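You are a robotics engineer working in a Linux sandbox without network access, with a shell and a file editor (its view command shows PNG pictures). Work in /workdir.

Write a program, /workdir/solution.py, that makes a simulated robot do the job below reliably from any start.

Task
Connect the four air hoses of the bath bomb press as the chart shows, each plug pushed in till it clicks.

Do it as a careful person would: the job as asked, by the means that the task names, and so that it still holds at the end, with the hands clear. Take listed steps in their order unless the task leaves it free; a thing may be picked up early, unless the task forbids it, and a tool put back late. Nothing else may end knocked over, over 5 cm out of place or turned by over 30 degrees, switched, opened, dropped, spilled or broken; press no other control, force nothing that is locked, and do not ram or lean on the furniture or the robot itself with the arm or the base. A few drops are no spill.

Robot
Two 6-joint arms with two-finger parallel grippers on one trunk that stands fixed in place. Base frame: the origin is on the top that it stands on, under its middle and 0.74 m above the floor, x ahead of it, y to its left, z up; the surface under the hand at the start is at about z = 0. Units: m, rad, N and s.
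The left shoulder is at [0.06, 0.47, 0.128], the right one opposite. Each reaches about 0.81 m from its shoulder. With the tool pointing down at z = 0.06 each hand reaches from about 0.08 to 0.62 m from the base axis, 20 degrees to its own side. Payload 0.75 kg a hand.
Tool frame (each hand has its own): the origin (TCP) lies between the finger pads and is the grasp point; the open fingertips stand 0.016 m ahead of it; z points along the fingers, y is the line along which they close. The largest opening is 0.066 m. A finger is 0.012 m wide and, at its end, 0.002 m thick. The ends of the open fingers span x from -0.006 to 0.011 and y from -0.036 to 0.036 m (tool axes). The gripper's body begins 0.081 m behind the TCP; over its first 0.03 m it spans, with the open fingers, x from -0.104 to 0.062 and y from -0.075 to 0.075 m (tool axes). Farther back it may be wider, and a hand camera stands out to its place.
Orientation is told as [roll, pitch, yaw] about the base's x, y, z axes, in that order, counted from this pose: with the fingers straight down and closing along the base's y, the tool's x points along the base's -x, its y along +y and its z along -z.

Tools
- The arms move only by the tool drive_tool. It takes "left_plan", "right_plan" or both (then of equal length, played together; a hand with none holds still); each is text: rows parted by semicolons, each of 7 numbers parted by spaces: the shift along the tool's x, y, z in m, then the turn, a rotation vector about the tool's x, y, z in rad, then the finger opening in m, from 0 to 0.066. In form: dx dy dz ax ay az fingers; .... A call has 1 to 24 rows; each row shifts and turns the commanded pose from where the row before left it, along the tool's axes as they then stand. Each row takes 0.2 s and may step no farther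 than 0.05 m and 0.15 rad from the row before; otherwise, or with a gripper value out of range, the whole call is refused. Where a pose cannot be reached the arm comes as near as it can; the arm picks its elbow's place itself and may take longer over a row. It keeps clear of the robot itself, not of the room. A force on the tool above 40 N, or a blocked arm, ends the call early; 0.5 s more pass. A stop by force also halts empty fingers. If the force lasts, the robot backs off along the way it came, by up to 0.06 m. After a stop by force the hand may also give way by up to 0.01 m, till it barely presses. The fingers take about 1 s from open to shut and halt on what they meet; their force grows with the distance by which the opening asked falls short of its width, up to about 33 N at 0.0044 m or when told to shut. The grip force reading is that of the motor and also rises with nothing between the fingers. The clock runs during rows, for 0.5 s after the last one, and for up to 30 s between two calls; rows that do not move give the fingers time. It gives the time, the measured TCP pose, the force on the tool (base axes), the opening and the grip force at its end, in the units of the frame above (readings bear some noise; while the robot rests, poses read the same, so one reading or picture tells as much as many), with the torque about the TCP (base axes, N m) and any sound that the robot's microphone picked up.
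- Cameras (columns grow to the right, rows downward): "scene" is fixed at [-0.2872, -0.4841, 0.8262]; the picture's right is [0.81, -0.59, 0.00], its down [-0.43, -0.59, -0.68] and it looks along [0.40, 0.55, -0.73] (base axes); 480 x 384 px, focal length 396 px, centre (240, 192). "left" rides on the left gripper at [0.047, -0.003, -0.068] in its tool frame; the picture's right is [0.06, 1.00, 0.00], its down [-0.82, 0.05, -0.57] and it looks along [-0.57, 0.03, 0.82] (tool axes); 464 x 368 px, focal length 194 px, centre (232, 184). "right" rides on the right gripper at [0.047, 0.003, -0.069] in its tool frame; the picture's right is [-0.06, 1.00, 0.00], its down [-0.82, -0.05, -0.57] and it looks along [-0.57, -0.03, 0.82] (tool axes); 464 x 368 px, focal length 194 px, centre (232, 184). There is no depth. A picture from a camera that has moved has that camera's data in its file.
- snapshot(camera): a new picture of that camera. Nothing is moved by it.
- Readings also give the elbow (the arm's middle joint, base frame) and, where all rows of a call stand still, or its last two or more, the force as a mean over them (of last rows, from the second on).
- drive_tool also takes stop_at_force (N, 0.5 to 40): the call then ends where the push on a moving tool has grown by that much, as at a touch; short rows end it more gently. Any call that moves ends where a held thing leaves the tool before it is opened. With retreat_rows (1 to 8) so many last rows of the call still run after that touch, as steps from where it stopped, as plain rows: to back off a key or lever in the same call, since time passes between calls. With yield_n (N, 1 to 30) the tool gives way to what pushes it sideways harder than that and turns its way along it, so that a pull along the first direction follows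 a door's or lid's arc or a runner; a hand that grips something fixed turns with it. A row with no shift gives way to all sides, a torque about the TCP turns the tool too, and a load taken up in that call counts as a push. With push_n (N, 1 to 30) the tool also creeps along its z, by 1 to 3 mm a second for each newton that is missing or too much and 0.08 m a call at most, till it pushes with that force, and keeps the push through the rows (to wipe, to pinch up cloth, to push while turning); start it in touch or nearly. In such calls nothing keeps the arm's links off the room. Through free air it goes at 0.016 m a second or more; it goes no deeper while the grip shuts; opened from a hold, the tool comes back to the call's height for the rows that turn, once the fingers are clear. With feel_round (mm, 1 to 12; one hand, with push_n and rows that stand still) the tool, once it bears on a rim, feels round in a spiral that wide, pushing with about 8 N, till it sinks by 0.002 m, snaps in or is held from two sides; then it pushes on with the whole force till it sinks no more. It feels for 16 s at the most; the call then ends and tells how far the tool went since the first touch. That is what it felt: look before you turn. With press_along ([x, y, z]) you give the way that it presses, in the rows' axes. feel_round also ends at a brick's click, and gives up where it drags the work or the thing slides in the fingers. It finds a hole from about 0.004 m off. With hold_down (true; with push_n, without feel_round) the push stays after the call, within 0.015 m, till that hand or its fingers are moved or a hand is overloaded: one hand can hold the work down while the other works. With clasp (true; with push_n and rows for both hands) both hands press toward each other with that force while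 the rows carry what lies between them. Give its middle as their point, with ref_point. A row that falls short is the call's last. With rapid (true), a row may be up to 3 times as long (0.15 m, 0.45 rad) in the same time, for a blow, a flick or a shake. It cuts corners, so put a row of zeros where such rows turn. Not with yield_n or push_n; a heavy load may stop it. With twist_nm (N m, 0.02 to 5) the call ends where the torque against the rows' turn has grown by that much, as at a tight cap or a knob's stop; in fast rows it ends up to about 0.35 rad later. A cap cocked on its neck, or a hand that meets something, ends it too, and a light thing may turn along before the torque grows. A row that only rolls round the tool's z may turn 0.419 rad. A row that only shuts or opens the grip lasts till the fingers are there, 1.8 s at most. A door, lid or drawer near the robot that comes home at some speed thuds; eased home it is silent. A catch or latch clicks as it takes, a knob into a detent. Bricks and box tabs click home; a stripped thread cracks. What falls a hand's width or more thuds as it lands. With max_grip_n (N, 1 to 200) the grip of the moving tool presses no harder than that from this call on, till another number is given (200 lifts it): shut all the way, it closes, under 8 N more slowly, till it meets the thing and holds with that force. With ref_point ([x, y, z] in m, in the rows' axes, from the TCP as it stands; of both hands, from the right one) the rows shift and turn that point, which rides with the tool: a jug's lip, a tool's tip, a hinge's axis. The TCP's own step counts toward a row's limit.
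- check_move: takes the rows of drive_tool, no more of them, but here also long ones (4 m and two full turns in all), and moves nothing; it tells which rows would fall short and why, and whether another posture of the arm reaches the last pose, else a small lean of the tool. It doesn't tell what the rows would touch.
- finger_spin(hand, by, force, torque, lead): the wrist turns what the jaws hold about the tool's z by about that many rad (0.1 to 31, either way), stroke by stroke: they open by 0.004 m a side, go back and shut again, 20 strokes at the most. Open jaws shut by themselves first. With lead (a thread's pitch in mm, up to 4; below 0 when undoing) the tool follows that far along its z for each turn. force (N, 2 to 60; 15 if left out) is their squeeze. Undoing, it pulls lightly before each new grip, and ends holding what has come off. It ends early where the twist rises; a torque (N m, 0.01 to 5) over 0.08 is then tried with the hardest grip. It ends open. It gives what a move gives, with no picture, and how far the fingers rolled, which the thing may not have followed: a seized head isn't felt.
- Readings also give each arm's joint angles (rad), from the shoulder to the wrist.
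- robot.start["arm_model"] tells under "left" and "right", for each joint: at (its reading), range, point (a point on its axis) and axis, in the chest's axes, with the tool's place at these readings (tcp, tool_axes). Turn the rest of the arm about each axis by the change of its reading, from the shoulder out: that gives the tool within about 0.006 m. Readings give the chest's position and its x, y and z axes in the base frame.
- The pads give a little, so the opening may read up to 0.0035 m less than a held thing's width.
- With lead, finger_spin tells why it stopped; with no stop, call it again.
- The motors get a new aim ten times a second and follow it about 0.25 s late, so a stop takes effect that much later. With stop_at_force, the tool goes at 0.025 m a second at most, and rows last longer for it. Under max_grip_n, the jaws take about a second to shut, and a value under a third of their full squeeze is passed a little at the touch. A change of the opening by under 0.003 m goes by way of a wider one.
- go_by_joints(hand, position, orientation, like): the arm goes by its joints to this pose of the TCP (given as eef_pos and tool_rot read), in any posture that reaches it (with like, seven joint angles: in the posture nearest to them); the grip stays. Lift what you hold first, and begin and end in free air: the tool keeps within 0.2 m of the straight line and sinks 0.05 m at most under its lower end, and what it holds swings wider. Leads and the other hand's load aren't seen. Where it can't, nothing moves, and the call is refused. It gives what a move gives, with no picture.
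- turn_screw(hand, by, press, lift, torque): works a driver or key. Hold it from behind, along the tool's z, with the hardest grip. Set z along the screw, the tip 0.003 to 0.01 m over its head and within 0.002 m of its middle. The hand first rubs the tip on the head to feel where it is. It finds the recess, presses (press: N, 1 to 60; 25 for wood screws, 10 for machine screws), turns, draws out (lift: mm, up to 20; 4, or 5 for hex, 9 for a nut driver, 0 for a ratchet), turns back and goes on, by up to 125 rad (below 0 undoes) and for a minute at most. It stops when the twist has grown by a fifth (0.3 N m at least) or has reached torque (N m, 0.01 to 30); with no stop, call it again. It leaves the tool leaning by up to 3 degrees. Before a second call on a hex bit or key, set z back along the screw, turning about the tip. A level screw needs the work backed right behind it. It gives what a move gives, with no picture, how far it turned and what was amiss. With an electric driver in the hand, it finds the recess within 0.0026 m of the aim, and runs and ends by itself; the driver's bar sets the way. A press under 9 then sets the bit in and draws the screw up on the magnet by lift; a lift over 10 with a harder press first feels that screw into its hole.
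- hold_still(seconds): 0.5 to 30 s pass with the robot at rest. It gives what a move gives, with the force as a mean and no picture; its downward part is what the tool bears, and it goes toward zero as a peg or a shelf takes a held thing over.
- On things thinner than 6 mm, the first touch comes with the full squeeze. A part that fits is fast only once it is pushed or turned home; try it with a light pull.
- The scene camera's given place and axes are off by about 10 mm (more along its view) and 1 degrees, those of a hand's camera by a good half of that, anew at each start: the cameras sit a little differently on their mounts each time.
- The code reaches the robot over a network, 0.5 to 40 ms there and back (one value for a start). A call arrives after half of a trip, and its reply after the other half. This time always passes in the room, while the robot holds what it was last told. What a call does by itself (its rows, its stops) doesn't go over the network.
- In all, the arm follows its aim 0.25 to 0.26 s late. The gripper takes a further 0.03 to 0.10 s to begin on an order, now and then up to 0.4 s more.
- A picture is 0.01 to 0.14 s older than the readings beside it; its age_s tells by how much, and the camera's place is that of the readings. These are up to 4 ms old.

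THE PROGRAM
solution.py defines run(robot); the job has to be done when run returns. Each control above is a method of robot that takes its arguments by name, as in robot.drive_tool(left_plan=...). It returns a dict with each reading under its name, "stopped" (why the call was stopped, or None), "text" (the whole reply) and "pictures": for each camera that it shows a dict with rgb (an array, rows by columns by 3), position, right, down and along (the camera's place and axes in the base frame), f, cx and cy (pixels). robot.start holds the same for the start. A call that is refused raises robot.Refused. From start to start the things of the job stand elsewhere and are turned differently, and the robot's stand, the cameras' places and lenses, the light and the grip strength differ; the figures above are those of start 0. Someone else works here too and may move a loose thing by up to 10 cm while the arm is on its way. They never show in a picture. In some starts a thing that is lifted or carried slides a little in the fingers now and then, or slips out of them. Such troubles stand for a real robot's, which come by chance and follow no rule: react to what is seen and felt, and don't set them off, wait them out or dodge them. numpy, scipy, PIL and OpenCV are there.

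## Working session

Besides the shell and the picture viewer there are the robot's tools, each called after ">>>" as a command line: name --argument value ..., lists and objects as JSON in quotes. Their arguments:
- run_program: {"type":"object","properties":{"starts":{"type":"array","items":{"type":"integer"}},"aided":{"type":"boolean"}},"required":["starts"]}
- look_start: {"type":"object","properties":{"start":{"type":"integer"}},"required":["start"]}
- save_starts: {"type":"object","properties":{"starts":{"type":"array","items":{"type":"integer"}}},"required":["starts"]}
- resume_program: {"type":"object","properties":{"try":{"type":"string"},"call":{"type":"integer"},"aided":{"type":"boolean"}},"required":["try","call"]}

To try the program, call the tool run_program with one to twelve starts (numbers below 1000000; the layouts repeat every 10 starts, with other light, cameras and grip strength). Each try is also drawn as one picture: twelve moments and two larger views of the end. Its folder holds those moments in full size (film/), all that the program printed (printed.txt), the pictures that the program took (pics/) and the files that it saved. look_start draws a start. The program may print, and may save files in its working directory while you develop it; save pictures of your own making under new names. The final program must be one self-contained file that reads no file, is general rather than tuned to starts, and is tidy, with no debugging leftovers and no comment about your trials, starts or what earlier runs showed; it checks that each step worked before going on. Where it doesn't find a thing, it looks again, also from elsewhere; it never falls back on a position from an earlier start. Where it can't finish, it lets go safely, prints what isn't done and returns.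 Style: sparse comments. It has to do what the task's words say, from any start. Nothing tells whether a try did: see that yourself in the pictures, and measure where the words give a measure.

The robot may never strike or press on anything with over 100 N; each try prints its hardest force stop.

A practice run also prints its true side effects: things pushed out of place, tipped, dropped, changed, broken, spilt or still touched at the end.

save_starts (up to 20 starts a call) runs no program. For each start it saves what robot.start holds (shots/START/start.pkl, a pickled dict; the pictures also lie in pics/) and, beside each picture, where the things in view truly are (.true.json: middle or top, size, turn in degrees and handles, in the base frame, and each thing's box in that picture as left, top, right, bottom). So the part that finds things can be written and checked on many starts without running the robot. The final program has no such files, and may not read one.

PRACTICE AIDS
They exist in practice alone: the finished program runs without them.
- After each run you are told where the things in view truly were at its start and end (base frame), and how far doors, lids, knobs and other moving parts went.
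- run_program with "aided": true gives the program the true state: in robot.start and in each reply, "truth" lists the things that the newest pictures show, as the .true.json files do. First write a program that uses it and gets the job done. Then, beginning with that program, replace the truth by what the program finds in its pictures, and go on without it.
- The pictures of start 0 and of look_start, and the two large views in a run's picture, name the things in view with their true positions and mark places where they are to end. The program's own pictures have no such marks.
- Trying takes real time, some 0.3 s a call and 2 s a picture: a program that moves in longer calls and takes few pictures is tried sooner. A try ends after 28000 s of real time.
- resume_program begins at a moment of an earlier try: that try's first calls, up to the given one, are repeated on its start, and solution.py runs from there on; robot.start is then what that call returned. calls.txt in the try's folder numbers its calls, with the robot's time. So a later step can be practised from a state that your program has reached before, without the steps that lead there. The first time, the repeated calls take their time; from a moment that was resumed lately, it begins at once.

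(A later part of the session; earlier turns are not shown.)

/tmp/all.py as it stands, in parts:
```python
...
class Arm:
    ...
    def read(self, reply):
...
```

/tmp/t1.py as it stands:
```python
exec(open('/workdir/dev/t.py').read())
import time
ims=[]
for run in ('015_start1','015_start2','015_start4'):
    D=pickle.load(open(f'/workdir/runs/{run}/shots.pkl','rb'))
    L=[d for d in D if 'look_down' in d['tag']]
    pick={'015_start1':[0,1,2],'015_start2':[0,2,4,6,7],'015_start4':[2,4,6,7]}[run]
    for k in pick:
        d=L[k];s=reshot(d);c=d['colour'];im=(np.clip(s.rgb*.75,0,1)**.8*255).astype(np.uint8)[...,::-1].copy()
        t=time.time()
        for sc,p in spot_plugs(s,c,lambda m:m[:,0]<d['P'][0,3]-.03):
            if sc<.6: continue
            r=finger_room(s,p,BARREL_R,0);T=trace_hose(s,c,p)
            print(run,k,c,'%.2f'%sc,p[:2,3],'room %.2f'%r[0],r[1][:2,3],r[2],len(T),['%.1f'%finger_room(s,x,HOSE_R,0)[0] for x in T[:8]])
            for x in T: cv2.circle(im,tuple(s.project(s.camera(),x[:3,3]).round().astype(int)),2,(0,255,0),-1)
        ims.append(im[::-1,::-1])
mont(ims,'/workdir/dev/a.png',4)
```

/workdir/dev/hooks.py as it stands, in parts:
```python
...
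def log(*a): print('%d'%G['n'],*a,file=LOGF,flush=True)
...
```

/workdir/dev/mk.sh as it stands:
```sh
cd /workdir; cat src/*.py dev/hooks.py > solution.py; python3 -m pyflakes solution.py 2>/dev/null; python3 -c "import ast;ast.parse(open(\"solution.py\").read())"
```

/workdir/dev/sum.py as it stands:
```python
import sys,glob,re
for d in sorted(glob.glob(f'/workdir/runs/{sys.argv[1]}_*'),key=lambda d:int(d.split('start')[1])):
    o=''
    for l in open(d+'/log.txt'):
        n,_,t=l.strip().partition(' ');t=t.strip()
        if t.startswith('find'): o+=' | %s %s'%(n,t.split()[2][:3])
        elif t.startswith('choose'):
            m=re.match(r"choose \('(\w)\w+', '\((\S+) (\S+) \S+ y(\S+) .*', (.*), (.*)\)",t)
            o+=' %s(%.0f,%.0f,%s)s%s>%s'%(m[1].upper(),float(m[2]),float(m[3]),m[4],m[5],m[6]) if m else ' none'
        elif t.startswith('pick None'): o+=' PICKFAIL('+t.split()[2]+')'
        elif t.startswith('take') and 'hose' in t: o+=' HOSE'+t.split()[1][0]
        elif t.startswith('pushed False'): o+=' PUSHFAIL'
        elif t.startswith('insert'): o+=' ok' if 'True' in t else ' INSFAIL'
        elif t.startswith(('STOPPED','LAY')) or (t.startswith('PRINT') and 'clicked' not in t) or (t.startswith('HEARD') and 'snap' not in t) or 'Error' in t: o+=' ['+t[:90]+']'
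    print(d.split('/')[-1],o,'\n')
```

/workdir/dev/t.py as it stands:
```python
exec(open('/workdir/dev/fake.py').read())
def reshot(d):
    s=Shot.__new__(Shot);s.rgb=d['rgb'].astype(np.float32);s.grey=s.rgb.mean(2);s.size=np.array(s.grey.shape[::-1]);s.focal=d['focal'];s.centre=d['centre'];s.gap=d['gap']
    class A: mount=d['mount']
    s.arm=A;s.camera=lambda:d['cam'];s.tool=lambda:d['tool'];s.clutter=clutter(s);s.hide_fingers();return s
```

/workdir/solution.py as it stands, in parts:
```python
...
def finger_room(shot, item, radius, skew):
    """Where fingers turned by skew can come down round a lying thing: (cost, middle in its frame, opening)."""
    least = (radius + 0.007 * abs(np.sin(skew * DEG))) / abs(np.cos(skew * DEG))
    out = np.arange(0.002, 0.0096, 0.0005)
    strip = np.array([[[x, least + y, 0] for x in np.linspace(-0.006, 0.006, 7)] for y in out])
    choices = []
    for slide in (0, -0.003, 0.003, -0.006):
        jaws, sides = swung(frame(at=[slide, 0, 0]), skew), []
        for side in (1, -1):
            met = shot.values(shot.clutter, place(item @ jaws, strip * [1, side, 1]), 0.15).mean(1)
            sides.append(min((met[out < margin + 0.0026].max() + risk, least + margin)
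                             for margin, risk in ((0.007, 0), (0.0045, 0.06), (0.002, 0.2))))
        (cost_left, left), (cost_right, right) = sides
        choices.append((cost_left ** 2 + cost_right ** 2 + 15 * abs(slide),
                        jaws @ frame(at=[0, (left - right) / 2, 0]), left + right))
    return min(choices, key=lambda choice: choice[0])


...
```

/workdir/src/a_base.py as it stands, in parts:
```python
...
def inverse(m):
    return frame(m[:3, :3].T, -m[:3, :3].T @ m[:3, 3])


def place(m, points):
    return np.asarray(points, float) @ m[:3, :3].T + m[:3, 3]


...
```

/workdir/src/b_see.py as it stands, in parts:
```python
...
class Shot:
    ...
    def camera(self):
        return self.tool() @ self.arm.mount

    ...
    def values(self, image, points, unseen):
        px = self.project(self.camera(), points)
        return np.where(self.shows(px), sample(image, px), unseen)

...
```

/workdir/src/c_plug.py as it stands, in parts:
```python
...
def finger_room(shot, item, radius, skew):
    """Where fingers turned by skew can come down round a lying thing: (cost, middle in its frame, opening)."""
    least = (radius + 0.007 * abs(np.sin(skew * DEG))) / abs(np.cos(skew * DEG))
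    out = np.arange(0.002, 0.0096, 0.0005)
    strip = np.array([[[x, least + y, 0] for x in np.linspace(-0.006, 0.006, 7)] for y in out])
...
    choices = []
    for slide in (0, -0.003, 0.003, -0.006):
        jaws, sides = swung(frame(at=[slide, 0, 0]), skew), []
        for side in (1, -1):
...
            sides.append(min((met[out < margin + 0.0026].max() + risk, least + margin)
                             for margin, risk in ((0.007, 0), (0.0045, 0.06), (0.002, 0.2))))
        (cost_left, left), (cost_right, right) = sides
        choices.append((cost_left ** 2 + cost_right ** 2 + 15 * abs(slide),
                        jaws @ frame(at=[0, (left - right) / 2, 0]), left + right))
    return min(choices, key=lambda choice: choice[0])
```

View /workdir/dev/a.png

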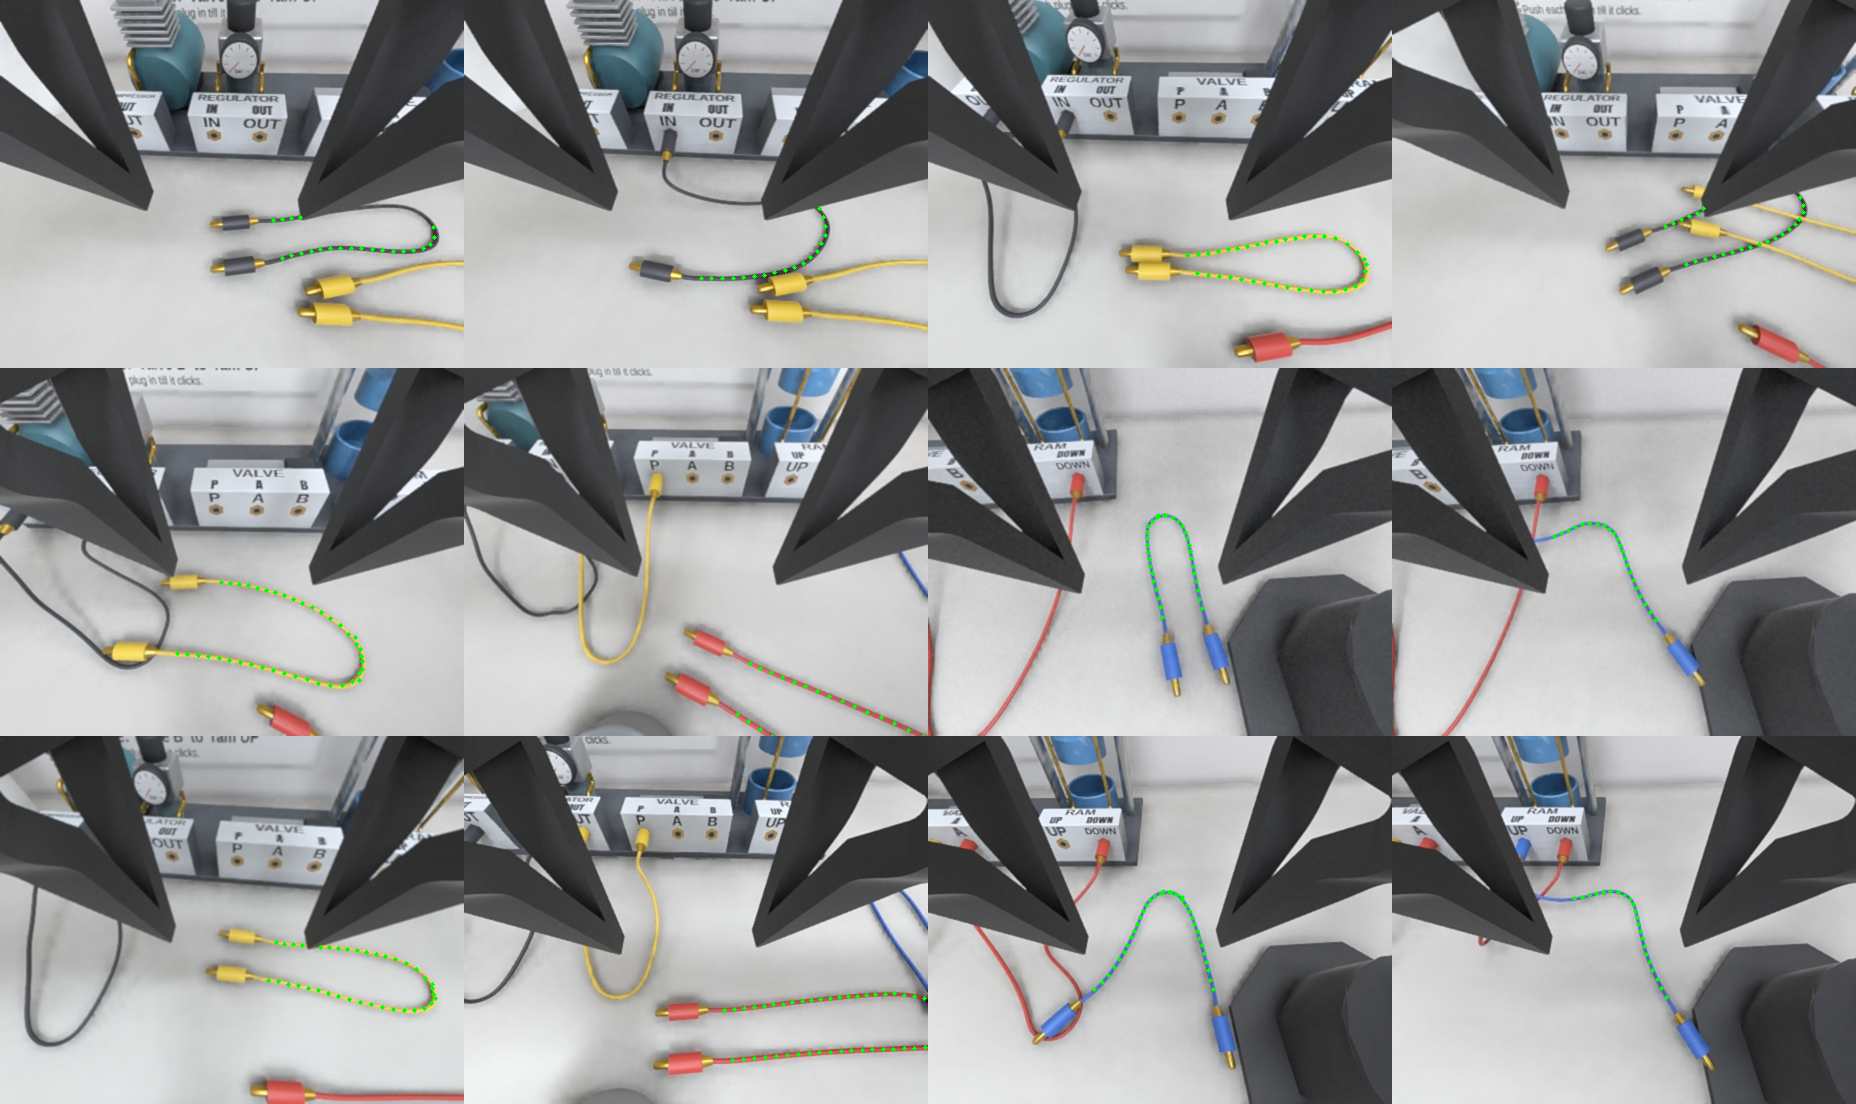

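```bash
cd /workdir && python3 - <<'EOF'
p='src/c_plug.py';s=open(p).read()
s=s.replace('''    choices = []
    for slide in (0, -0.003''','''    eye = place(inverse(item), shot.camera()[:3, 3])
    own = (radius + 1.6 * np.linalg.norm(eye) / shot.focal) * np.hypot(*eye[1:]) / eye[2]
    choices = []
    for slide in (0, -0.003''')
s=s.replace('''            met = shot.values(shot.clutter, place(item @ jaws, strip * [1, side, 1]), 0.15).mean(1)
''','''            spots = place(jaws, strip * [1, side, 1])
            met = (shot.values(shot.clutter, place(item, spots), 0.15) * (np.abs(spots[..., 1]) > own)).mean(1)
''')
open(p,'w').write(s)
EOF
python3 /tmp/t1.py | cut -c1-90; bash dev/mk.sh
```

```text
015_start1 0 black 0.95 [0.222 0.123] room 0.07 [0. 0.] 0.0288 4 ['0.0', '0.0', '0.0', '0.
015_start1 0 black 0.94 [0.18   0.1155] room 0.00 [0. 0.] 0.0288 18 ['0.0', '0.0', '0.0', 
015_start1 1 black 0.96 [0.171 0.15 ] room 0.00 [0. 0.] 0.0288 18 ['0.0', '0.0', '0.0', '0
015_start1 2 yellow 0.90 [0.162  0.0495] room 1.08 [0. 0.] 0.0288 19 ['0.0', '0.0', '0.0',
015_start1 2 yellow 0.87 [0.1455 0.0405] room 1.00 [0. 0.] 0.0288 18 ['0.0', '0.0', '0.0',
015_start2 0 black 0.97 [0.1875 0.06  ] room 0.03 [0. 0.] 0.0288 6 ['0.0', '0.1', '0.8', '
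015_start2 0 black 0.94 [0.1515 0.042 ] room 0.09 [0. 0.] 0.0288 18 ['0.0', '0.0', '0.0', 
015_start2 2 yellow 1.00 [0.153 0.081] room 1.00 [0. 0.] 0.0288 21 ['0.0', '0.0', '0.0', '
015_start2 2 yellow 1.00 [0.2235 0.045 ] room 0.01 [0. 0.] 0.0288 19 ['0.0', '0.0', '0.0',
015_start2 4 red 1.00 [ 0.072  -0.0465] room 0.00 [0. 0.] 0.0288 4 ['0.0', '0.0', '0.0', '
015_start2 4 red 1.00 [ 0.1095 -0.06  ] room 0.00 [0. 0.] 0.0288 15 ['0.0', '0.0', '0.0', 
015_start2 6 blue 1.00 [ 0.093 -0.309] room 0.00 [0. 0.] 0.0288 16 ['0.0', '0.0', '0.0', '
015_start2 6 blue 1.00 [ 0.099  -0.3525] room 0.64 [-0.006  -0.0025] 0.0238 16 ['0.0', '0.
015_start2 7 blue 1.00 [ 0.0945 -0.3555] room 0.53 [-0.006  -0.0012] 0.0263 22 ['0.0', '0.
015_start4 2 yellow 1.00 [ 0.243  -0.0195] room 0.00 [0. 0.] 0.0288 18 ['0.0', '0.0', '0.0
015_start4 2 yellow 1.00 [ 0.1995 -0.009 ] room 0.01 [0. 0.] 0.0288 19 ['0.0', '0.0', '0.0
015_start4 4 red 1.00 [ 0.066  -0.0585] room 0.00 [0. 0.] 0.0288 19 ['0.0', '0.0', '0.0', 
015_start4 4 red 1.00 [ 0.1065 -0.057 ] room 0.17 [-0.006  0.   ] 0.0288 22 ['0.0', '0.0',
015_start4 6 blue 1.00 [ 0.1035 -0.1995] room 0.90 [ 0.     -0.0025] 0.0238 19 ['0.0', '0.
015_start4 6 blue 1.00 [ 0.0825 -0.3555] room 1.00 [0. 0.] 0.0288 16 ['0.0', '0.0', '0.0',
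015_start4 7 blue 1.00 [ 0.081  -0.3615] room 1.00 [0. 0.] 0.0288 22 ['0.0', '0.0', '0.0',
```

>>> run_program --starts '[1,2,4,6,7,8,9]' --aided true

```text
start 1: the program ran to its end; ended at 371 s after 292 calls; force stops 0; side effects: none; picture: runs/018_start1/film.png
truly, at the start (base frame, m): black air hose middle [0.225, 0.006, 0.003]; black hose plug middle [0.183, 0.12, 0.007], turned 10.0 degrees; black hose plug middle [0.225, 0.125, 0.007], turned 9.0 degrees; yellow air hose middle [0.17, -0.077, 0.003]; yellow hose plug middle [0.151, 0.042, 0.007], turned 1.0 degrees; yellow hose plug middle [0.171, 0.035, 0.007], turned 13.0 degrees; red air hose middle [0.104, -0.199, 0.005]; red hose plug middle [0.062, -0.056, 0.007], turned 11.0 degrees; red hose plug middle [0.102, -0.049, 0.007], turned 11.0 degrees; blue air hose middle [0.163, -0.266, 0.014]; blue hose plug middle [0.066, -0.299, 0.007], turned 91.0 degrees; blue hose plug middle [0.066, -0.26, 0.008], turned 88.0 degrees; bath bomb press middle [0.398, 0.017, 0.144], turned -90.0 degrees; kitchen roll middle [0.434, 0.44, 0.115], turned 110.0 degrees
truly, at the end (base frame, m): black air hose middle [0.189, 0.171, 0.02]; black hose plug middle [0.297, 0.242, 0.045], turned -89.0 degrees; black hose plug middle [0.298, 0.152, 0.045], turned -90.0 degrees; yellow air hose middle [0.188, 0.043, 0.022]; yellow hose plug middle [0.298, 0.102, 0.045], turned -90.0 degrees; yellow hose plug middle [0.298, 0.022, 0.045], turned -89.0 degrees; red air hose middle [0.172, -0.1, 0.023]; red hose plug middle [0.298, -0.023, 0.045], turned -89.0 degrees; red hose plug middle [0.297, -0.203, 0.045], turned -91.0 degrees; blue air hose middle [0.207, -0.128, 0.028]; blue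 hose plug middle [0.297, -0.068, 0.046], turned 98.0 degrees; blue hose plug middle [0.298, -0.148, 0.045], turned 93.0 degrees; kitchen roll middle [0.434, 0.44, 0.115], turned 110.0 degrees; box lid middle [0.444, 0.59, 0.057], turned -95.0 degrees; gift box middle [0.444, 0.59, 0.029], turned -95.0 degrees; box lid middle [0.334, 0.72, 0.057], turned -86.0 degrees
seated 8 cpu 24

start 2: the program ran to its end; ended at 459 s after 372 calls; force stops 0; side effects: none; picture: runs/018_start2/film.png
truly, at the start (base frame, m): black air hose middle [0.211, -0.057, 0.003]; black hose plug middle [0.145, 0.042, 0.007], turned 26.0 degrees; black hose plug middle [0.181, 0.06, 0.007], turned 26.0 degrees; yellow air hose middle [0.192, -0.133, 0.005]; yellow hose plug middle [0.199, -0.016, 0.007], turned -8.0 degrees; yellow hose plug middle [0.241, -0.024, 0.007], turned -8.0 degrees; red air hose middle [0.035, -0.191, 0.003]; red hose plug middle [0.07, -0.047, 0.007], turned -19.0 degrees; red hose plug middle [0.108, -0.06, 0.007], turned -19.0 degrees; blue air hose middle [0.195, -0.323, 0.003]; blue hose plug middle [0.094, -0.354, 0.007], turned 99.0 degrees; blue hose plug middle [0.089, -0.312, 0.007], turned 97.0 degrees; bath bomb press middle [0.38, 0.011, 0.144], turned -88.0 degrees; kitchen roll middle [0.434, 0.39, 0.115], turned 110.0 degrees
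truly, at the end (base frame, m): black air hose middle [0.173, 0.153, 0.017]; black hose plug middle [0.272, 0.233, 0.045], turned -86.0 degrees; black hose plug middle [0.275, 0.143, 0.045], turned -87.0 degrees; yellow air hose middle [0.166, 0.045, 0.022]; yellow hose plug middle [0.278, 0.093, 0.045], turned -87.0 degrees; yellow hose plug middle [0.28, 0.013, 0.045], turned -88.0 degrees; red air hose middle [0.146, -0.124, 0.016]; red hose plug middle [0.282, -0.032, 0.045], turned -86.0 degrees; red hose plug middle [0.287, -0.212, 0.045], turned -89.0 degrees; blue air hose middle [0.239, -0.087, 0.025]; blue hose plug middle [0.284, -0.077, 0.045], turned -89.0 degrees; blue hose plug middle [0.285, -0.157, 0.045], turned -89.0 degrees; kitchen roll middle [0.434, 0.39, 0.115], turned 110.0 degrees; box lid middle [0.444, 0.54, 0.057], turned -95.0 degrees; gift box middle [0.444, 0.54, 0.029], turned -95.0 degrees
seated 8 cpu 27

start 4: the program ran to its end; ended at 452 s after 378 calls; force stops 0; side effects: none; picture: runs/018_start4/film.png
truly, at the start (base frame, m): black air hose middle [0.165, -0.017, 0.003]; black hose plug middle [0.176, 0.103, 0.007], turned -13.0 degrees; black hose plug middle [0.215, 0.093, 0.007], turned -14.0 degrees; yellow air hose middle [0.203, -0.132, 0.003]; yellow hose plug middle [0.201, -0.015, 0.008], turned 1.0 degrees; yellow hose plug middle [0.238, -0.019, 0.007], turned -7.0 degrees; red air hose middle [0.085, -0.204, 0.003]; red hose plug middle [0.064, -0.056, 0.007], turned 1.0 degrees; red hose plug middle [0.104, -0.055, 0.007], turned 1.0 degrees; blue air hose middle [0.184, -0.337, 0.004]; blue hose plug middle [0.079, -0.356, 0.007], turned 90.0 degrees; blue hose plug middle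 [0.081, -0.307, 0.008], turned 85.0 degrees; bath bomb press middle [0.407, -0.022, 0.144], turned -94.0 degrees; kitchen roll middle [0.434, 0.39, 0.115], turned 110.0 degrees
truly, at the end (base frame, m): black air hose middle [0.206, 0.157, 0.021]; black hose plug middle [0.322, 0.209, 0.045], turned -93.0 degrees; black hose plug middle [0.316, 0.119, 0.045], turned -94.0 degrees; yellow air hose middle [0.201, 0.015, 0.022]; yellow hose plug middle [0.313, 0.069, 0.045], turned -93.0 degrees; yellow hose plug middle [0.308, -0.011, 0.045], turned -94.0 degrees; red air hose middle [0.166, -0.141, 0.015]; red hose plug middle [0.305, -0.056, 0.045], turned -94.0 degrees; red hose plug middle [0.293, -0.236, 0.045], turned -92.0 degrees; blue air hose middle [0.264, -0.103, 0.047]; blue hose plug middle [0.303, -0.101, 0.046], turned 157.0 degrees; blue hose plug middle [0.297, -0.18, 0.045], turned -95.0 degrees; kitchen roll middle [0.434, 0.39, 0.115], turned 110.0 degrees; box lid middle [0.444, 0.54, 0.057], turned -95.0 degrees; gift box middle [0.444, 0.54, 0.029], turned -95.0 degrees
seated 8 cpu 28

start 6: the program ran to its end; ended at 403 s after 312 calls; force stops 0; side effects: none; picture: runs/018_start6/film.png
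truly, at the start (base frame, m): black air hose middle [0.139, 0.051, 0.005]; black hose plug middle [0.155, 0.169, 0.007], turned -15.0 degrees; black hose plug middle [0.193, 0.159, 0.007], turned -15.0 degrees; yellow air hose middle [0.175, -0.038, 0.006]; yellow hose plug middle [0.204, 0.076, 0.007], turned -22.0 degrees; yellow hose plug middle [0.241, 0.061, 0.007], turned -22.0 degrees; red air hose middle [0.134, 0.01, 0.004]; red hose plug middle [0.063, 0.142, 0.007], turned 22.0 degrees; red hose plug middle [0.101, 0.156, 0.007], turned 21.0 degrees; blue air hose middle [0.197, -0.298, 0.003]; blue hose plug middle [0.091, -0.296, 0.007], turned 80.0 degrees; blue hose plug middle [0.1, -0.254, 0.007], turned 78.0 degrees; kitchen roll middle [0.434, 0.49, 0.115], turned 110.0 degrees; bath bomb press middle [0.411, 0.084, 0.144], turned -93.0 degrees
truly, at the end (base frame, m): black air hose middle [0.268, 0.198, 0.043]; black hose plug middle [0.323, 0.314, 0.045], turned -92.0 degrees; black hose plug middle [0.319, 0.225, 0.045], turned -92.0 degrees; yellow air hose middle [0.241, 0.081, 0.019]; yellow hose plug middle [0.316, 0.175, 0.045], turned -92.0 degrees; yellow hose plug middle [0.311, 0.095, 0.045], turned -93.0 degrees; red air hose middle [0.234, 0.007, 0.018]; red hose plug middle [0.307, 0.05, 0.045], turned 86.0 degrees; red hose plug middle [0.298, -0.13, 0.045], turned 88.0 degrees; blue air hose middle [0.204, -0.036, 0.023]; blue hose plug middle [0.306, 0.005, 0.046], turned -95.0 degrees; blue hose plug middle [0.301, -0.075, 0.045], turned -94.0 degrees; kitchen roll middle [0.434, 0.49, 0.115], turned 110.0 degrees; bath bomb press middle [0.411, 0.084, 0.144], turned -93.0 degrees; box lid middle [0.444, 0.64, 0.057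], turned -95.0 degrees; gift box middle [0.444, 0.64, 0.029], turned -95.0 degrees
seated 8 cpu 25

start 7: the program ran to its end; ended at 412 s after 321 calls; force stops 0; side effects: none; picture: runs/018_start7/film.png
truly, at the start (base frame, m): black air hose middle [0.141, 0.065, 0.003]; black hose plug middle [0.129, 0.185, 0.007], turned -3.0 degrees; black hose plug middle [0.169, 0.183, 0.007], turned -3.0 degrees; yellow air hose middle [0.275, -0.07, 0.003]; yellow hose plug middle [0.2, 0.021, 0.007], turned 31.0 degrees; yellow hose plug middle [0.235, 0.041, 0.007], turned 30.0 degrees; red air hose middle [0.078, -0.059, 0.003]; red hose plug middle [0.071, 0.089, 0.007], turned -2.0 degrees; red hose plug middle [0.11, 0.087, 0.007], turned -2.0 degrees; blue air hose middle [0.168, -0.274, 0.003]; blue hose plug middle [0.062, -0.273, 0.007], turned 81.0 degrees; blue hose plug middle [0.071, -0.231, 0.007], turned 79.0 degrees; kitchen roll middle [0.434, 0.49, 0.115], turned 110.0 degrees; bath bomb press middle [0.412, 0.104, 0.144], turned -87.0 degrees; box lid middle [0.444, 0.64, 0.057], turned -95.0 degrees; gift box middle [0.444, 0.64, 0.029], turned -95.0 degrees
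truly, at the end (base frame, m): black air hose middle [0.191, 0.255, 0.021]; black hose plug middle [0.298, 0.323, 0.045], turned -87.0 degrees; black hose plug middle [0.304, 0.233, 0.045], turned -87.0 degrees; yellow air hose middle [0.197, 0.137, 0.024]; yellow hose plug middle [0.308, 0.183, 0.045], turned -87.0 degrees; yellow hose plug middle [0.313, 0.103, 0.045], turned -85.0 degrees; red air hose middle [0.181, -0.043, 0.016]; red hose plug middle [0.315, 0.058, 0.045], turned -88.0 degrees; red hose plug middle [0.325, -0.121, 0.045], turned -86.0 degrees; blue air hose middle [0.221, -0.04, 0.022]; blue hose plug middle [0.318, 0.014, 0.044], turned -86.0 degrees; blue hose plug middle [0.321, -0.067, 0.045], turned -86.0 degrees; kitchen roll middle [0.434, 0.49, 0.115], turned 110.0 degrees; bath bomb press middle [0.412, 0.104, 0.144], turned -87.0 degrees; box lid middle [0.444, 0.64, 0.057], turned -95.0 degrees; gift box middle [0.444, 0.64, 0.029], turned -95.0 degrees
seated 8 cpu 24

start 8: the program ran to its end; ended at 671 s after 560 calls; force stops 1, the hardest at 40 N; side effects: none; picture: runs/018_start8/film.png
truly, at the start (base frame, m): black air hose middle [0.132, 0.041, 0.003]; yellow air hose middle [0.168, 0.09, 0.007]; yellow hose plug middle [0.197, 0.205, 0.007], turned -26.0 degrees; yellow hose plug middle [0.233, 0.188, 0.007], turned -26.0 degrees; red air hose middle [0.082, -0.092, 0.003]; red hose plug middle [0.099, 0.057, 0.007], turned 1.0 degrees; blue air hose middle [0.156, -0.276, 0.003]; blue hose plug middle [0.055, -0.257, 0.007], turned 73.0 degrees; blue hose plug middle [0.057, -0.241, 0.007], turned 78.0 degrees; bath bomb press middle [0.38, 0.045, 0.144], turned -92.0 degrees;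 kitchen roll middle [0.434, 0.49, 0.115], turned 110.0 degrees
truly, at the end (base frame, m): black air hose middle [0.195, 0.192, 0.034]; black hose plug middle [0.287, 0.273, 0.045], turned -91.0 degrees; black hose plug middle [0.282, 0.183, 0.045], turned -91.0 degrees; yellow air hose middle [0.158, 0.142, 0.014]; yellow hose plug middle [0.281, 0.133, 0.045], turned -91.0 degrees; yellow hose plug middle [0.249, 0.13, 0.008], turned -82.0 degrees; red air hose middle [0.174, -0.098, 0.015]; red hose plug middle [0.273, -0.172, 0.045], turned 90.0 degrees; red hose plug middle [0.279, 0.009, 0.045], turned -92.0 degrees; blue air hose middle [0.215, -0.112, 0.03]; blue hose plug middle [0.277, -0.037, 0.045], turned -91.0 degrees; blue hose plug middle [0.275, -0.116, 0.045], turned -91.0 degrees; kitchen roll middle [0.434, 0.49, 0.115], turned 110.0 degrees; box lid middle [0.444, 0.64, 0.057], turned -95.0 degrees; bath bomb press middle [0.38, 0.045, 0.144], turned -92.0 degrees; gift box middle [0.444, 0.64, 0.029], turned -95.0 degrees
seated 7 cpu 45

start 9: the program ran to its end; ended at 507 s after 394 calls; force stops 0; side effects: none; picture: runs/018_start9/film.png
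truly, at the start (base frame, m): black air hose middle [0.213, 0.048, 0.005]; black hose plug middle [0.163, 0.157, 0.007], turned 15.0 degrees; black hose plug middle [0.201, 0.167, 0.007], turned 15.0 degrees; yellow air hose middle [0.214, -0.094, 0.003]; yellow hose plug middle [0.187, 0.021, 0.007], turned 5.0 degrees; yellow hose plug middle [0.227, 0.024, 0.007], turned 4.0 degrees; red air hose middle [0.064, -0.074, 0.003]; red hose plug middle [0.064, 0.074, 0.007], turned -5.0 degrees; red hose plug middle [0.104, 0.071, 0.007], turned -5.0 degrees; blue air hose middle [0.208, -0.285, 0.003]; blue hose plug middle [0.102, -0.284, 0.007], turned 81.0 degrees; blue hose plug middle [0.11, -0.242, 0.007], turned 79.0 degrees; bath bomb press middle [0.371, 0.067, 0.144], turned -92.0 degrees; kitchen roll middle [0.434, 0.49, 0.115], turned 110.0 degrees
truly, at the end (base frame, m): black air hose middle [0.17, 0.231, 0.02]; black hose plug middle [0.276, 0.206, 0.045], turned -92.0 degrees; yellow air hose middle [0.16, 0.13, 0.025]; yellow hose plug middle [0.274, 0.156, 0.045], turned -92.0 degrees; yellow hose plug middle [0.272, 0.076, 0.045], turned 86.0 degrees; red air hose middle [0.127, -0.056, 0.016]; red hose plug middle [0.27, 0.031, 0.045], turned -94.0 degrees; red hose plug middle [0.263, -0.148, 0.045], turned -93.0 degrees; blue air hose middle [0.166, -0.052, 0.025]; blue hose plug middle [0.268, -0.013, 0.046], turned -94.0 degrees; blue hose plug middle [0.265, -0.093, 0.045], turned -94.0 degrees; kitchen roll middle [0.434, 0.49, 0.115], turned 110.0 degrees; bath bomb press middle [0.371, 0.067, 0.144], turned -92.0 degrees; box lid middle [0.444, 0.64, 0.057], turned -95.0 degrees; gift box middle [0.444, 0.64, 0.029], turned -95.0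 degrees
seated 8 cpu 29
```

```bash
cd /workdir; python3 dev/sum.py 018
```

```text
018_start1  | 35 bla L(222,126,98)s0>1 ok | 64 bla L(171,156,82)s0>0 ok | 93 yel R(168,39,98)s20>3 ok | 128 yel L(134,39,98)s-20>2 ok | 162 red R(98,-51,98)s-10>7 ok | 193 red R(58,-60,98)s10>4 ok | 230 blu R(116,-96,112)s0>6 ok | 259 blu R(56,-118,120)s-20>5 ok 

018_start2  | 35 bla L(188,60,112)s-20>1 ok | 68 bla L(144,48,98)s-20>0 ok | 97 yel L(238,20,82)s0>3 ok | 131 yel R(147,94,90)s30>2 PUSHFAIL [HEARD pop] ok | 182 red R(110,-60,68)s-20>7 ok | 212 red R(72,-48,68)s30>4 ok | 256 blu R(93,-310,-173)s10>6 ok | 290 blu none [LAY ASIDE] HOSEr | 314 blu L(150,-92,-142)s-10>5 INSFAIL | 341 blu R(159,-94,-135)s-20>5 ok 

018_start4  | 35 bla L(216,94,75)s-10>1 ok | 67 bla L(177,110,68)s0>0 ok | 99 yel R(242,-20,82)s-10>3 ok | 133 yel L(195,0,75)s-20>2 ok | 168 red R(106,-57,90)s-20>7 ok | 202 red R(68,-58,90)s0>4 ok | 232 blu R(94,-189,135)s-30>6 INSFAIL | 252 blu R(92,-198,105)s-10>6 ok | 282 blu none [LAY ASIDE] HOSEr | 311 blu R(165,-218,-112)s30>5 [STOPPED stopped in row 2 (right hand): the arm was blocked (hand on something outside); th] [PRINT blue hose: stopped in row 2 (right hand): the arm was blocked (hand on something out] | 349 blu R(286,-106,-30)s0>5 ok 

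018_start6  | 35 bla L(196,156,75)s0>1 ok | 65 bla L(154,174,60)s0>0 ok | 96 yel L(252,62,38)s-10>3 ok | 126 yel L(252,117,30)s-10>2 ok | 156 red L(93,196,-165)s0>4 ok | 189 red none [LAY ASIDE] | 212 red R(237,-14,52)s-20>7 ok | 248 blu R(99,-256,165)s0>6 ok | 282 blu R(81,-300,-135)s10>5 ok 

018_start7  | 35 bla L(171,186,82)s0>1 ok | 67 bla L(129,189,82)s0>0 ok | 98 yel L(204,26,112)s-20>2 ok | 129 yel L(238,90,30)s-10>3 ok | 160 red R(114,87,82)s0>7 ok | 197 red R(74,88,82)s0>4 INSFAIL | 222 red L(74,82,82)s-10>4 ok | 255 blu R(80,-231,172)s-10>6 ok | 288 blu R(68,-274,-150)s0>5 ok 

018_start8  | 35 bla L(148,162,98)s-20>1 ok | 67 bla L(106,159,90)s-20>0 ok | 102 yel L(204,204,82)s0>2 ok | 131 yel L(234,189,75)s-30>3 [STOPPED stopped in row 10 (left hand): the force on the tool passed its limit at 40 N (the] [PRINT yellow hose: stopped in row 10 (left hand): the force on the tool passed its limit a] | 151 yel none [LAY ASIDE] PICKFAIL(0.0296) | 162 yel none [LAY ASIDE] HOSEl PICKFAIL(0.0008) | 185 yel none [LAY ASIDE] PICKFAIL(0.03) | 201 yel none [LAY ASIDE] PICKFAIL(0.0298) | 212 red R(100,57,90)s-10>7 [STOPPED stopped in row 3 (right hand): the held thing left the tool; the commanded pose is] [PRINT red hose: stopped in row 3 (right hand): the held thing left the tool; the commanded] | 230 red R(100,56,82)s0>7 PICKFAIL(0.0) | 252 red R(102,56,82)s10>7 PUSHFAIL INSFAIL | 302 red L(105,52,90)s-20>4 ok | 354 red none [LAY ASIDE] | 389 red R(214,-81,68)s-10>7 ok | 421 blu R(58,-256,165)s-30>5 PICKFAIL(0.0281) | 437 blu none [LAY ASIDE] HOSEr PICKFAIL(0.0019) | 454 blu R(44,-268,142)s-20>5 PICKFAIL(0.0281) | 470 blu R(14,-278,142)s10>5 ok | 507 blu R(45,-201,-128)s0>6 INSFAIL | 530 blu R(50,-200,-142)s-10>6 ok 

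018_start9  | 35 bla L(206,168,105)s-10>1 ok | 68 bla L(154,165,75)s0>0 ok | 101 yel L(230,22,98)s0>3 INSFAIL | 122 yel L(190,76,68)s-20>2 ok | 156 yel R(240,32,30)s-10>3 ok | 189 red R(105,68,82)s-20>7 INSFAIL | 211 red R(104,68,60)s0>7 ok | 252 red R(64,70,82)s-10>4 [STOPPED stopped in row 3 (right hand): the held thing left the tool; the commanded pose is] [PRINT red hose: stopped in row 3 (right hand): the held thing left the tool; the commanded] | 272 red R(66,72,75)s0>4 [STOPPED stopped in row 10 (right hand): the held thing left the tool; the commanded pose i] [PRINT red hose: stopped in row 10 (right hand): the held thing left the tool; the commande] | 293 red L(111,60,60)s-10>4 ok | 330 blu R(118,-244,172)s-10>6 ok | 363 blu R(93,-292,-150)s0>5 ok 
```

```bash
cd /workdir && cat > dev/seg.sh <<'EOF'
# seg.sh RUN from to
awk -v a=$2 -v b=$3 '$1>=a && $1<=b' /workdir/runs/$1/log.txt | grep -v -e "  short" | cut -c1-${4:-210}
EOF
for r in "018_start2 314 336" "018_start4 232 250" "018_start7 197 220" "018_start9 101 120" "018_start9 189 209"; do echo "== $r"; bash dev/seg.sh $r | grep -v creep; done
```

```text
== 018_start2 314 336
314 find #53 blue ['0.99(150.0 -91.5 7.4 y-142 p0.0)'] [(144, -93, 8, -142, 90), (285, -157, 46, 0, 89)]
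316 choose ('left', '(150.0 -91.5 7.4 y-142 p0.0)', -10, 5)
316 take left (150.0 -91.5 7.4 y-142 p0.0) -10 25 plug 5.0
319   fit #54 (148.3 -90.3 5.4 y-143 p0.3) 0.87 [(144, -93, 8, -142, 90), (285, -157, 46, 0, 89)]
319   room 0.07 [ 2.8 -1.2] 29.0
322   fit #55 (148.3 -90.3 5.6 y-143 p1.2) 0.88 [(144, -93, 8, -142, 90), (285, -157, 46, 0, 89)]
325   fit #56 (148.2 -90.3 5.6 y-143 p0.9) 0.85 [(144, -93, 8, -142, 90), (285, -157, 45, 0, 89)]
327 pick (x6.4 y0.0 z13.2 tilt23.9 yaw0.0) 0.0136 [ 1.6 -1.   3.1]
331   fit #57 (x7.5 y-0.2 z12.2 tilt24.8 yaw0.1) from (x6.4 y0.0 z13.2 tilt23.9 yaw0.0) (252.9 -76.8 42.8 y2 p-1.1) 0.88 [(250, -78, 44, -1, 88), (285, -157, 45, 0, 89)]
331   port [ 1.2  0.4 -1. ]
331 insert False
334 set down (152.1 -90.4 20.8 y-152 p25.0) 0.0136
== 018_start4 232 250
232 find #44 blue ['1.00(94.5 -189.0 7.4 y135 p0.0)', '1.00(81.0 -358.5 7.4 y-165 p0.0)'] [(77, -359, 8, -168, 90), (91, -191, 8, 139, 90)]
233 choose ('right', '(94.5 -189.0 7.4 y135 p0.0)', -30, 6)
233 take right (94.5 -189.0 7.4 y135 p0.0) -30 25 plug 5.8
235   fit #45 (95.4 -190.0 6.4 y140 p2.7) 0.86 [(77, -359, 8, -168, 90), (91, -191, 8, 139, 90)]
235   room 0.05 [3. 0.] 39.2
237   fit #46 (95.4 -190.0 6.5 y140 p2.6) 0.88 [(77, -359, 8, -168, 90), (91, -191, 8, 139, 90)]
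240   fit #47 (95.4 -190.1 6.6 y140 p1.9) 0.87 [(77, -359, 8, -168, 90), (91, -191, 8, 139, 90)]
242 pick (x6.2 y-0.0 z12.1 tilt22.9 yaw0.0) 0.0133 [-1.2  1.   3. ]
245   fit #48 (x6.6 y0.0 z8.0 tilt24.3 yaw-0.3) from (x6.2 y-0.0 z12.1 tilt22.9 yaw0.0) (265.0 -176.6 46.4 y-4 p-1.8) 0.94 [(75, -365, 8, -150, 90), (262, -177, 47, -7, 87)]
245   port [ 0.8 -0.2 -0.3]
245 insert False
247 set down (95.1 -191.3 20.8 y105 p25.0) 0.0133
== 018_start7 197 220
197 find #39 red ['1.00(73.5 88.5 7.4 y82 p0.0)'] [(70, 89, 8, 87, 90), (325, -121, 45, -3, 89)]
199 choose ('right', '(73.5 88.5 7.4 y82 p0.0)', 0, 4)
199 take right (73.5 88.5 7.4 y82 p0.0) 0 25 plug 3.2
202   fit #40 (74.1 90.6 6.8 y88 p0.9) 1.00 [(70, 89, 8, 87, 90), (325, -121, 45, -3, 89)]
202   room 0.13 [3. 0.] 28.8
205   fit #41 (74.0 90.3 7.5 y88 p0.4) 0.97 [(70, 89, 8, 87, 90), (325, -121, 45, -3, 89)]
208   fit #42 (73.9 90.3 7.6 y88 p0.2) 0.96 [(70, 89, 8, 87, 90), (325, -121, 45, -3, 89)]
210 pick (x6.5 y0.0 z11.8 tilt24.9 yaw0.0) 0.0137 [0.4 1.5 6.2]
214   fit #43 (x6.7 y0.1 z10.6 tilt26.5 yaw-0.9) from (x6.5 y0.0 z11.8 tilt24.9 yaw0.0) (283.6 63.1 44.6 y4 p-1.6) 1.00 [(281, 59, 44, 2, 90), (325, -121, 45, -2, 89)]
214   port [ 1.3 -0.2 -0.2]
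214 insert False
216 set down (73.2 86.1 20.8 y82 p25.0) 0.0137
== 018_start9 101 120
101 find #24 yellow ['1.00(190.5 19.5 7.4 y98 p0.0)', '1.00(229.5 22.5 7.4 y98 p0.0)'] [(187, 21, 8, 95, 90), (226, 24, 8, 99, 90)]
102 choose ('left', '(229.5 22.5 7.4 y98 p0.0)', 0, 3)
102 take left (229.5 22.5 7.4 y98 p0.0) 0 25 plug 2.9
104   fit #25 (227.7 25.5 5.8 y100 p-0.3) 1.00 [(187, 21, 8, 95, 90), (226, 24, 8, 99, 90)]
104   room 0.93 [3. 0.] 28.8
107   fit #26 (227.6 24.7 6.6 y100 p-0.2) 0.98 [(187, 21, 8, 95, 90), (226, 24, 8, 99, 90)]
110   fit #27 (227.6 24.8 6.3 y100 p-0.8) 0.96 [(187, 21, 8, 95, 90), (226, 24, 8, 99, 90)]
112 pick (x6.1 y-0.0 z12.2 tilt25.6 yaw-0.0) 0.0137 [-1.4  2.9  7.4]
115   fit #28 (x7.0 y0.1 z11.2 tilt26.0 yaw0.3) from (x6.1 y-0.0 z12.2 tilt25.6 yaw-0.0) (240.7 77.7 44.1 y-2 p-0.5) 1.00 [(190, 75, 8, 34, 90), (239, 78, 45, -1, 91)]
115   port [ 0.8  0.  -0.9]
115 insert False
117 set down (229.8 20.1 20.8 y98 p25.0) 0.0137
== 018_start9 189 209
189 find #39 red ['1.00(64.5 70.5 7.4 y82 p0.0)', '1.00(105.0 67.5 7.4 y82 p0.0)'] [(63, 75, 8, 85, 90), (103, 71, 8, 85, 90)]
190 choose ('right', '(105.0 67.5 7.4 y82 p0.0)', -20, 7)
190 take right (105.0 67.5 7.4 y82 p0.0) -20 25 plug 3.2
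192   fit #40 (106.5 69.4 5.7 y86 p2.6) 0.96 [(63, 75, 8, 85, 90), (103, 71, 8, 85, 90)]
192   room 0.00 [0. 0.] 34.8
195   fit #41 (106.3 69.2 6.6 y86 p1.7) 0.97 [(63, 75, 8, 85, 90), (103, 71, 8, 85, 90)]
199   fit #42 (106.3 69.4 6.4 y86 p1.9) 0.97 [(63, 75, 8, 85, 90), (103, 71, 8, 85, 90)]
201 pick (x4.5 y-0.0 z13.8 tilt23.1 yaw0.0) 0.0137 [0.1 1.7 4.4]
204   fit #43 (x4.2 y-0.3 z14.3 tilt19.4 yaw0.3) from (x4.5 y-0.0 z13.8 tilt23.1 yaw0.0) (233.2 -147.7 43.3 y-2 p3.4) 1.00 [(63, 75, 8, 85, 90), (230, -147, 44, 7, 92)]
204   port [ 0.8  0.  -0.2]
204 insert False
206 set down (103.9 65.4 20.8 y63 p25.0) 0.0137
```

```bash
cd /workdir && bash dev/seg.sh 018_start4 282 378 | grep -v "bear"; echo; bash dev/seg.sh 018_start2 143 178
```

```text
282 find #54 blue ['1.00(79.5 -366.0 7.4 y-150 p0.0)'] [(76, -366, 8, -146, 90), (297, -181, 45, -4, 89)]
282 choose None
282 LAY ASIDE
297 take right (160.4 -327.9 3.0 y-170 p0.0) 180 0 hose 3.2
299   room 0.00 [0. 0.] 20.0
301     creep [0.1 0.2 0.9 0.  0.  0. ] [0.1 0.4 4.1]
302     creep [-0.5 -0.2  0.9 -0.1 -0.1  0.3] [ 2.6 -0.2  3.1]
304 pick (x2.9 y0.2 z14.1 tilt-0.1 yaw0.3) 0.0023 [-0.7 -0.7 13.5]
306     creep [ 0.4 -0.   0.3 -0.   0.  -0.3] [1.5 1.5 3.3]
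306 set down (209.2 -136.4 16.6 y66 p0.0) 0.0022
311 find #57 blue ['1.00(165.0 -217.5 7.4 y-112 p0.0)'] [(162, -220, 8, -111, 90), (297, -181, 45, -4, 89)]
312 choose ('right', '(165.0 -217.5 7.4 y-112 p0.0)', 30, 5)
312 take right (165.0 -217.5 7.4 y-112 p0.0) 30 25 plug 5.1
314   fit #58 (166.0 -219.6 6.0 y-112 p1.9) 0.82 [(162, -220, 8, -111, 90), (297, -181, 45, -4, 89)]
314   room 0.01 [0. 0.] 39.2
316     creep [-0.   0.4 -0.3  0.2 -0.1 -0.2] [1.4 1.4 2.9]
317   fit #59 (165.9 -218.7 7.1 y-112 p1.7) 0.79 [(162, -220, 8, -111, 90), (297, -181, 45, -4, 89)]
319     creep [ 1.   0.5 -0.1  0.2  0.   0.1] [0.4 1.3 2.8]
320   fit #60 (166.0 -217.9 8.2 y-111 p0.4) 0.70 [(162, -221, 8, -111, 90), (297, -181, 45, -4, 89)]
321     creep [ 0.8  0.   0.4 -0.1 -0.4 -0.6] [0.9 2.4 2.9]
322 pick (x3.7 y-0.0 z13.5 tilt24.5 yaw-0.0) 0.0139 [ 2.7 -0.6 11.5]
325     creep [-0.4 -0.7 -1.3 -0.2  0.1  0.3] [-2.3 -5.7  0.5]
326   fit #61 (x5.8 y0.1 z15.5 tilt22.2 yaw-0.8) from (x3.7 y-0.0 z13.5 tilt24.5 yaw-0.0) (270.7 -98.2 39.5 y-4 p2.2) 0.53 [(268, -100, 38, -6, 89), (297, -180, 45, -4, 90)]
326   port [ 0.7  0.1 -0.4]
327     creep [-1.1 -1.5 -2.3 -0.1  0.2 -0.6] [-0.5 -1.  -4.4]
329     creep [-0.1  0.2 -0.3 -0.1  0.2  0.1] [-3.9 -7.5 -1.3]
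329   at mouth [-3.1  0.4 -0.3 -0.1  0.2  0.1]
330     creep [-2.5  1.2 -0.9 -0.1  0.2  0.2] [-6.5 -8.5  0.3]
341 STOPPED stopped in row 2 (right hand): the arm was blocked (hand on something outside); the commanded pose is now the measured one
341 PRINT blue hose: stopped in row 2 (right hand): the arm was blocked (hand on something outside); the commanded pose is now the measured one
349 find #63 blue ['0.83(286.5 -106.5 7.4 y-30 p0.0)'] [(282, -108, 8, -135, 88), (297, -180, 45, -6, 90)]
350 choose ('right', '(286.5 -106.5 7.4 y-30 p0.0)', 0, 5)
350 take right (286.5 -106.5 7.4 y-30 p0.0) 0 25 plug 2.1
352   fit #64 (285.5 -107.5 7.2 y-26 p-1.3) 0.75 [(282, -108, 8, -135, 88), (297, -180, 45, -6, 90)]
352   room 2.00 [0. 0.] 28.8
354     creep [-1.1 -1.1 -2.5 -0.3  0.3  0.1] [ 3.3  6.1 -2.6]
355   fit #65 (285.1 -107.2 7.1 y-26 p-0.5) 0.69 [(282, -108, 8, -135, 88), (297, -180, 45, -6, 90)]
356     creep [ 0.3 -1.7 -0.9 -0.2 -0.1  0.1] [ 0.7 -1.3  1.2]
357   fit #66 (284.8 -107.1 7.6 y-26 p-0.7) 0.68 [(282, -108, 8, -135, 88), (297, -180, 45, -5, 90)]
358     creep [ 0.  -0.2  0.9  0.  -0.1 -0.2] [1.7 2.1 3.4]
359 pick (x4.0 y0.0 z13.9 tilt25.8 yaw0.0) 0.0135 [1.6 1.8 3.2]
361     creep [-0.8 -0.9 -0.7 -0.2  0.3  0. ] [-3.2 -7.8  0.6]
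362   fit #67 (x2.8 y-0.0 z13.5 tilt25.9 yaw-1.0) from (x4.0 y0.0 z13.9 tilt25.8 yaw0.0) (272.2 -98.7 43.7 y-5 p-0.3) 0.61 [(269, -100, 44, -98, 88), (297, -180, 45, -5, 90)]
362   port [ 0.7 -0.  -0.2]
363     creep [ 0.8 -0.7 -0.2 -0.   0.   0.1] [-3.6 -6.   0.8]
365     creep [ 0.3  0.2 -0.2  0.  -0.   0.2] [-2.  -7.9  0.2]
365   at mouth [-2.6  0.4 -0.2  0.  -0.   0.2]
366     creep [-0.9 -0.7 -0.5 -0.1  0.  -0.1] [-3.6 -8.  -1.1]
372 HEARD snap
375   pushed True
375 insert True
375 PRINT blue plug clicked into valve B

143     creep [-0.2  0.3 -1.2  0.2  0.  -0.2] [0.  0.8 3.7]
144 pick (x3.4 y-0.0 z11.9 tilt25.7 yaw-0.0) 0.0136 [ 0.7 -5.8  2.6]
146     creep [ 1.8 -0.6 -0.4 -0.2  0.2 -0. ] [ -2.7 -15.8  -0.7]
147   fit #33 (x-2.0 y-0.0 z11.3 tilt24.5 yaw-0.4) from (x3.4 y-0.0 z11.9 tilt25.7 yaw-0.0) (254.4 92.3 45.9 y1 p0.9) 0.74 [(251, 91, 46, 3, 92), (280, 13, 45, 0, 89)]
147   port [0.8 0.1 0.1]
148     creep [-0.2  1.6 -0.2  0.1  0.1  0.2] [ -2.9 -15.9  -0.7]
149     creep [ 0.2 -0.4 -0.4 -0.3  0.5 -0.2] [ -3.5 -13.4   0.1]
149   at mouth [-2.8 -0.5 -0.4 -0.3  0.5 -0.2]
150     creep [-3.1 -0.1 -6.3 -0.2  0.1  0.4] [-0.2  9.3  0.6]
151     bear [-0.7 -2.2 -4.1 -0.8  0.1  0.3] [-5.2 -7.8 -3.5]
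152     bear [ 0.4 -0.5  0.7 -0.4  0.2 -0. ] [ -7.2 -11.7  -4.1]
153     bear [ 5.9 -0.1  0.5  0.2 -0.  -0.3] [-4.1 11.9  0. ]
154     bear [ 7.2 -0.1  0.9  0.2  0.2  0. ] [-13.6 -19.5  -4.2]
155 HEARD snap
155     bear [11.8  0.3  0.7  0.3  0.3 -0.4] [-14.1 -16.1  -4. ]
157     bear [ 9.1 -0.3  0.3 -0.2  0.2 -0.3] [ 7.8 -6.6 -5.5]
158   pushed False
159 HEARD pop
161     creep [ 0.3 -0.3 -0.9 -0.  -0.1  0.1] [ 3.3 17.9 -0.2]
162   fit #34 (x-2.8 y-0.1 z11.8 tilt26.0 yaw-1.2) from (x-2.0 y-0.0 z11.3 tilt24.5 yaw-0.4) (249.4 92.5 42.5 y1 p-1.3) 1.00 [(246, 91, 43, 0, 88), (280, 13, 45, 1, 89)]
162   port [ 1.2  0.2 -0.2]
163     creep [ 2.5  1.8  3.5  0.6 -0.1 -0.1] [ 2.6 16.6 -1.5]
166     creep [ 0.1 -0.3  0.7  0.2  0.1 -0. ] [-0.3 -0.3  2.1]
166   at mouth [-2.9 -0.4  0.7  0.2  0.1 -0. ]
167     creep [-1.5  0.1 -0.  -0.3  0.3 -0.1] [ -4.1 -17.   -1.9]
168     bear [ 2.5 -0.1 -2.2 -0.2 -0.  -0. ] [-1.7  4.9  1.4]
169     bear [ 3.5  0.  -2.1 -0.1  0.1 -0.1] [-6.  -0.9 -1.5]
170     bear [ 6.5 -0.2 -1.9 -0.   0.1  0.2] [-6.4  1.3 -2.4]
171     bear [ 7.4 -0.5  0.5 -0.   0.5  0. ] [-12.9 -18.1  -6.7]
172     bear [ 7.7 -0.2  0.7 -0.1  0.5 -0.1] [-16.2 -19.4  -4.8]
173     bear [ 8.8  0.3  0.5  0.1  0.2 -0.3] [-15.4  -4.5  -1.2]
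174 HEARD snap
174     bear [12.9  0.4 -1.2  0.4 -0.3 -0.1] [-13.8  16.9   2.8]
176     bear [12.9  0.1 -1.8  0.3 -0.7 -0.2] [10.2  4.  -1.1]
177   pushed True
177 insert True
177 PRINT yellow plug clicked into regulator OUT
```

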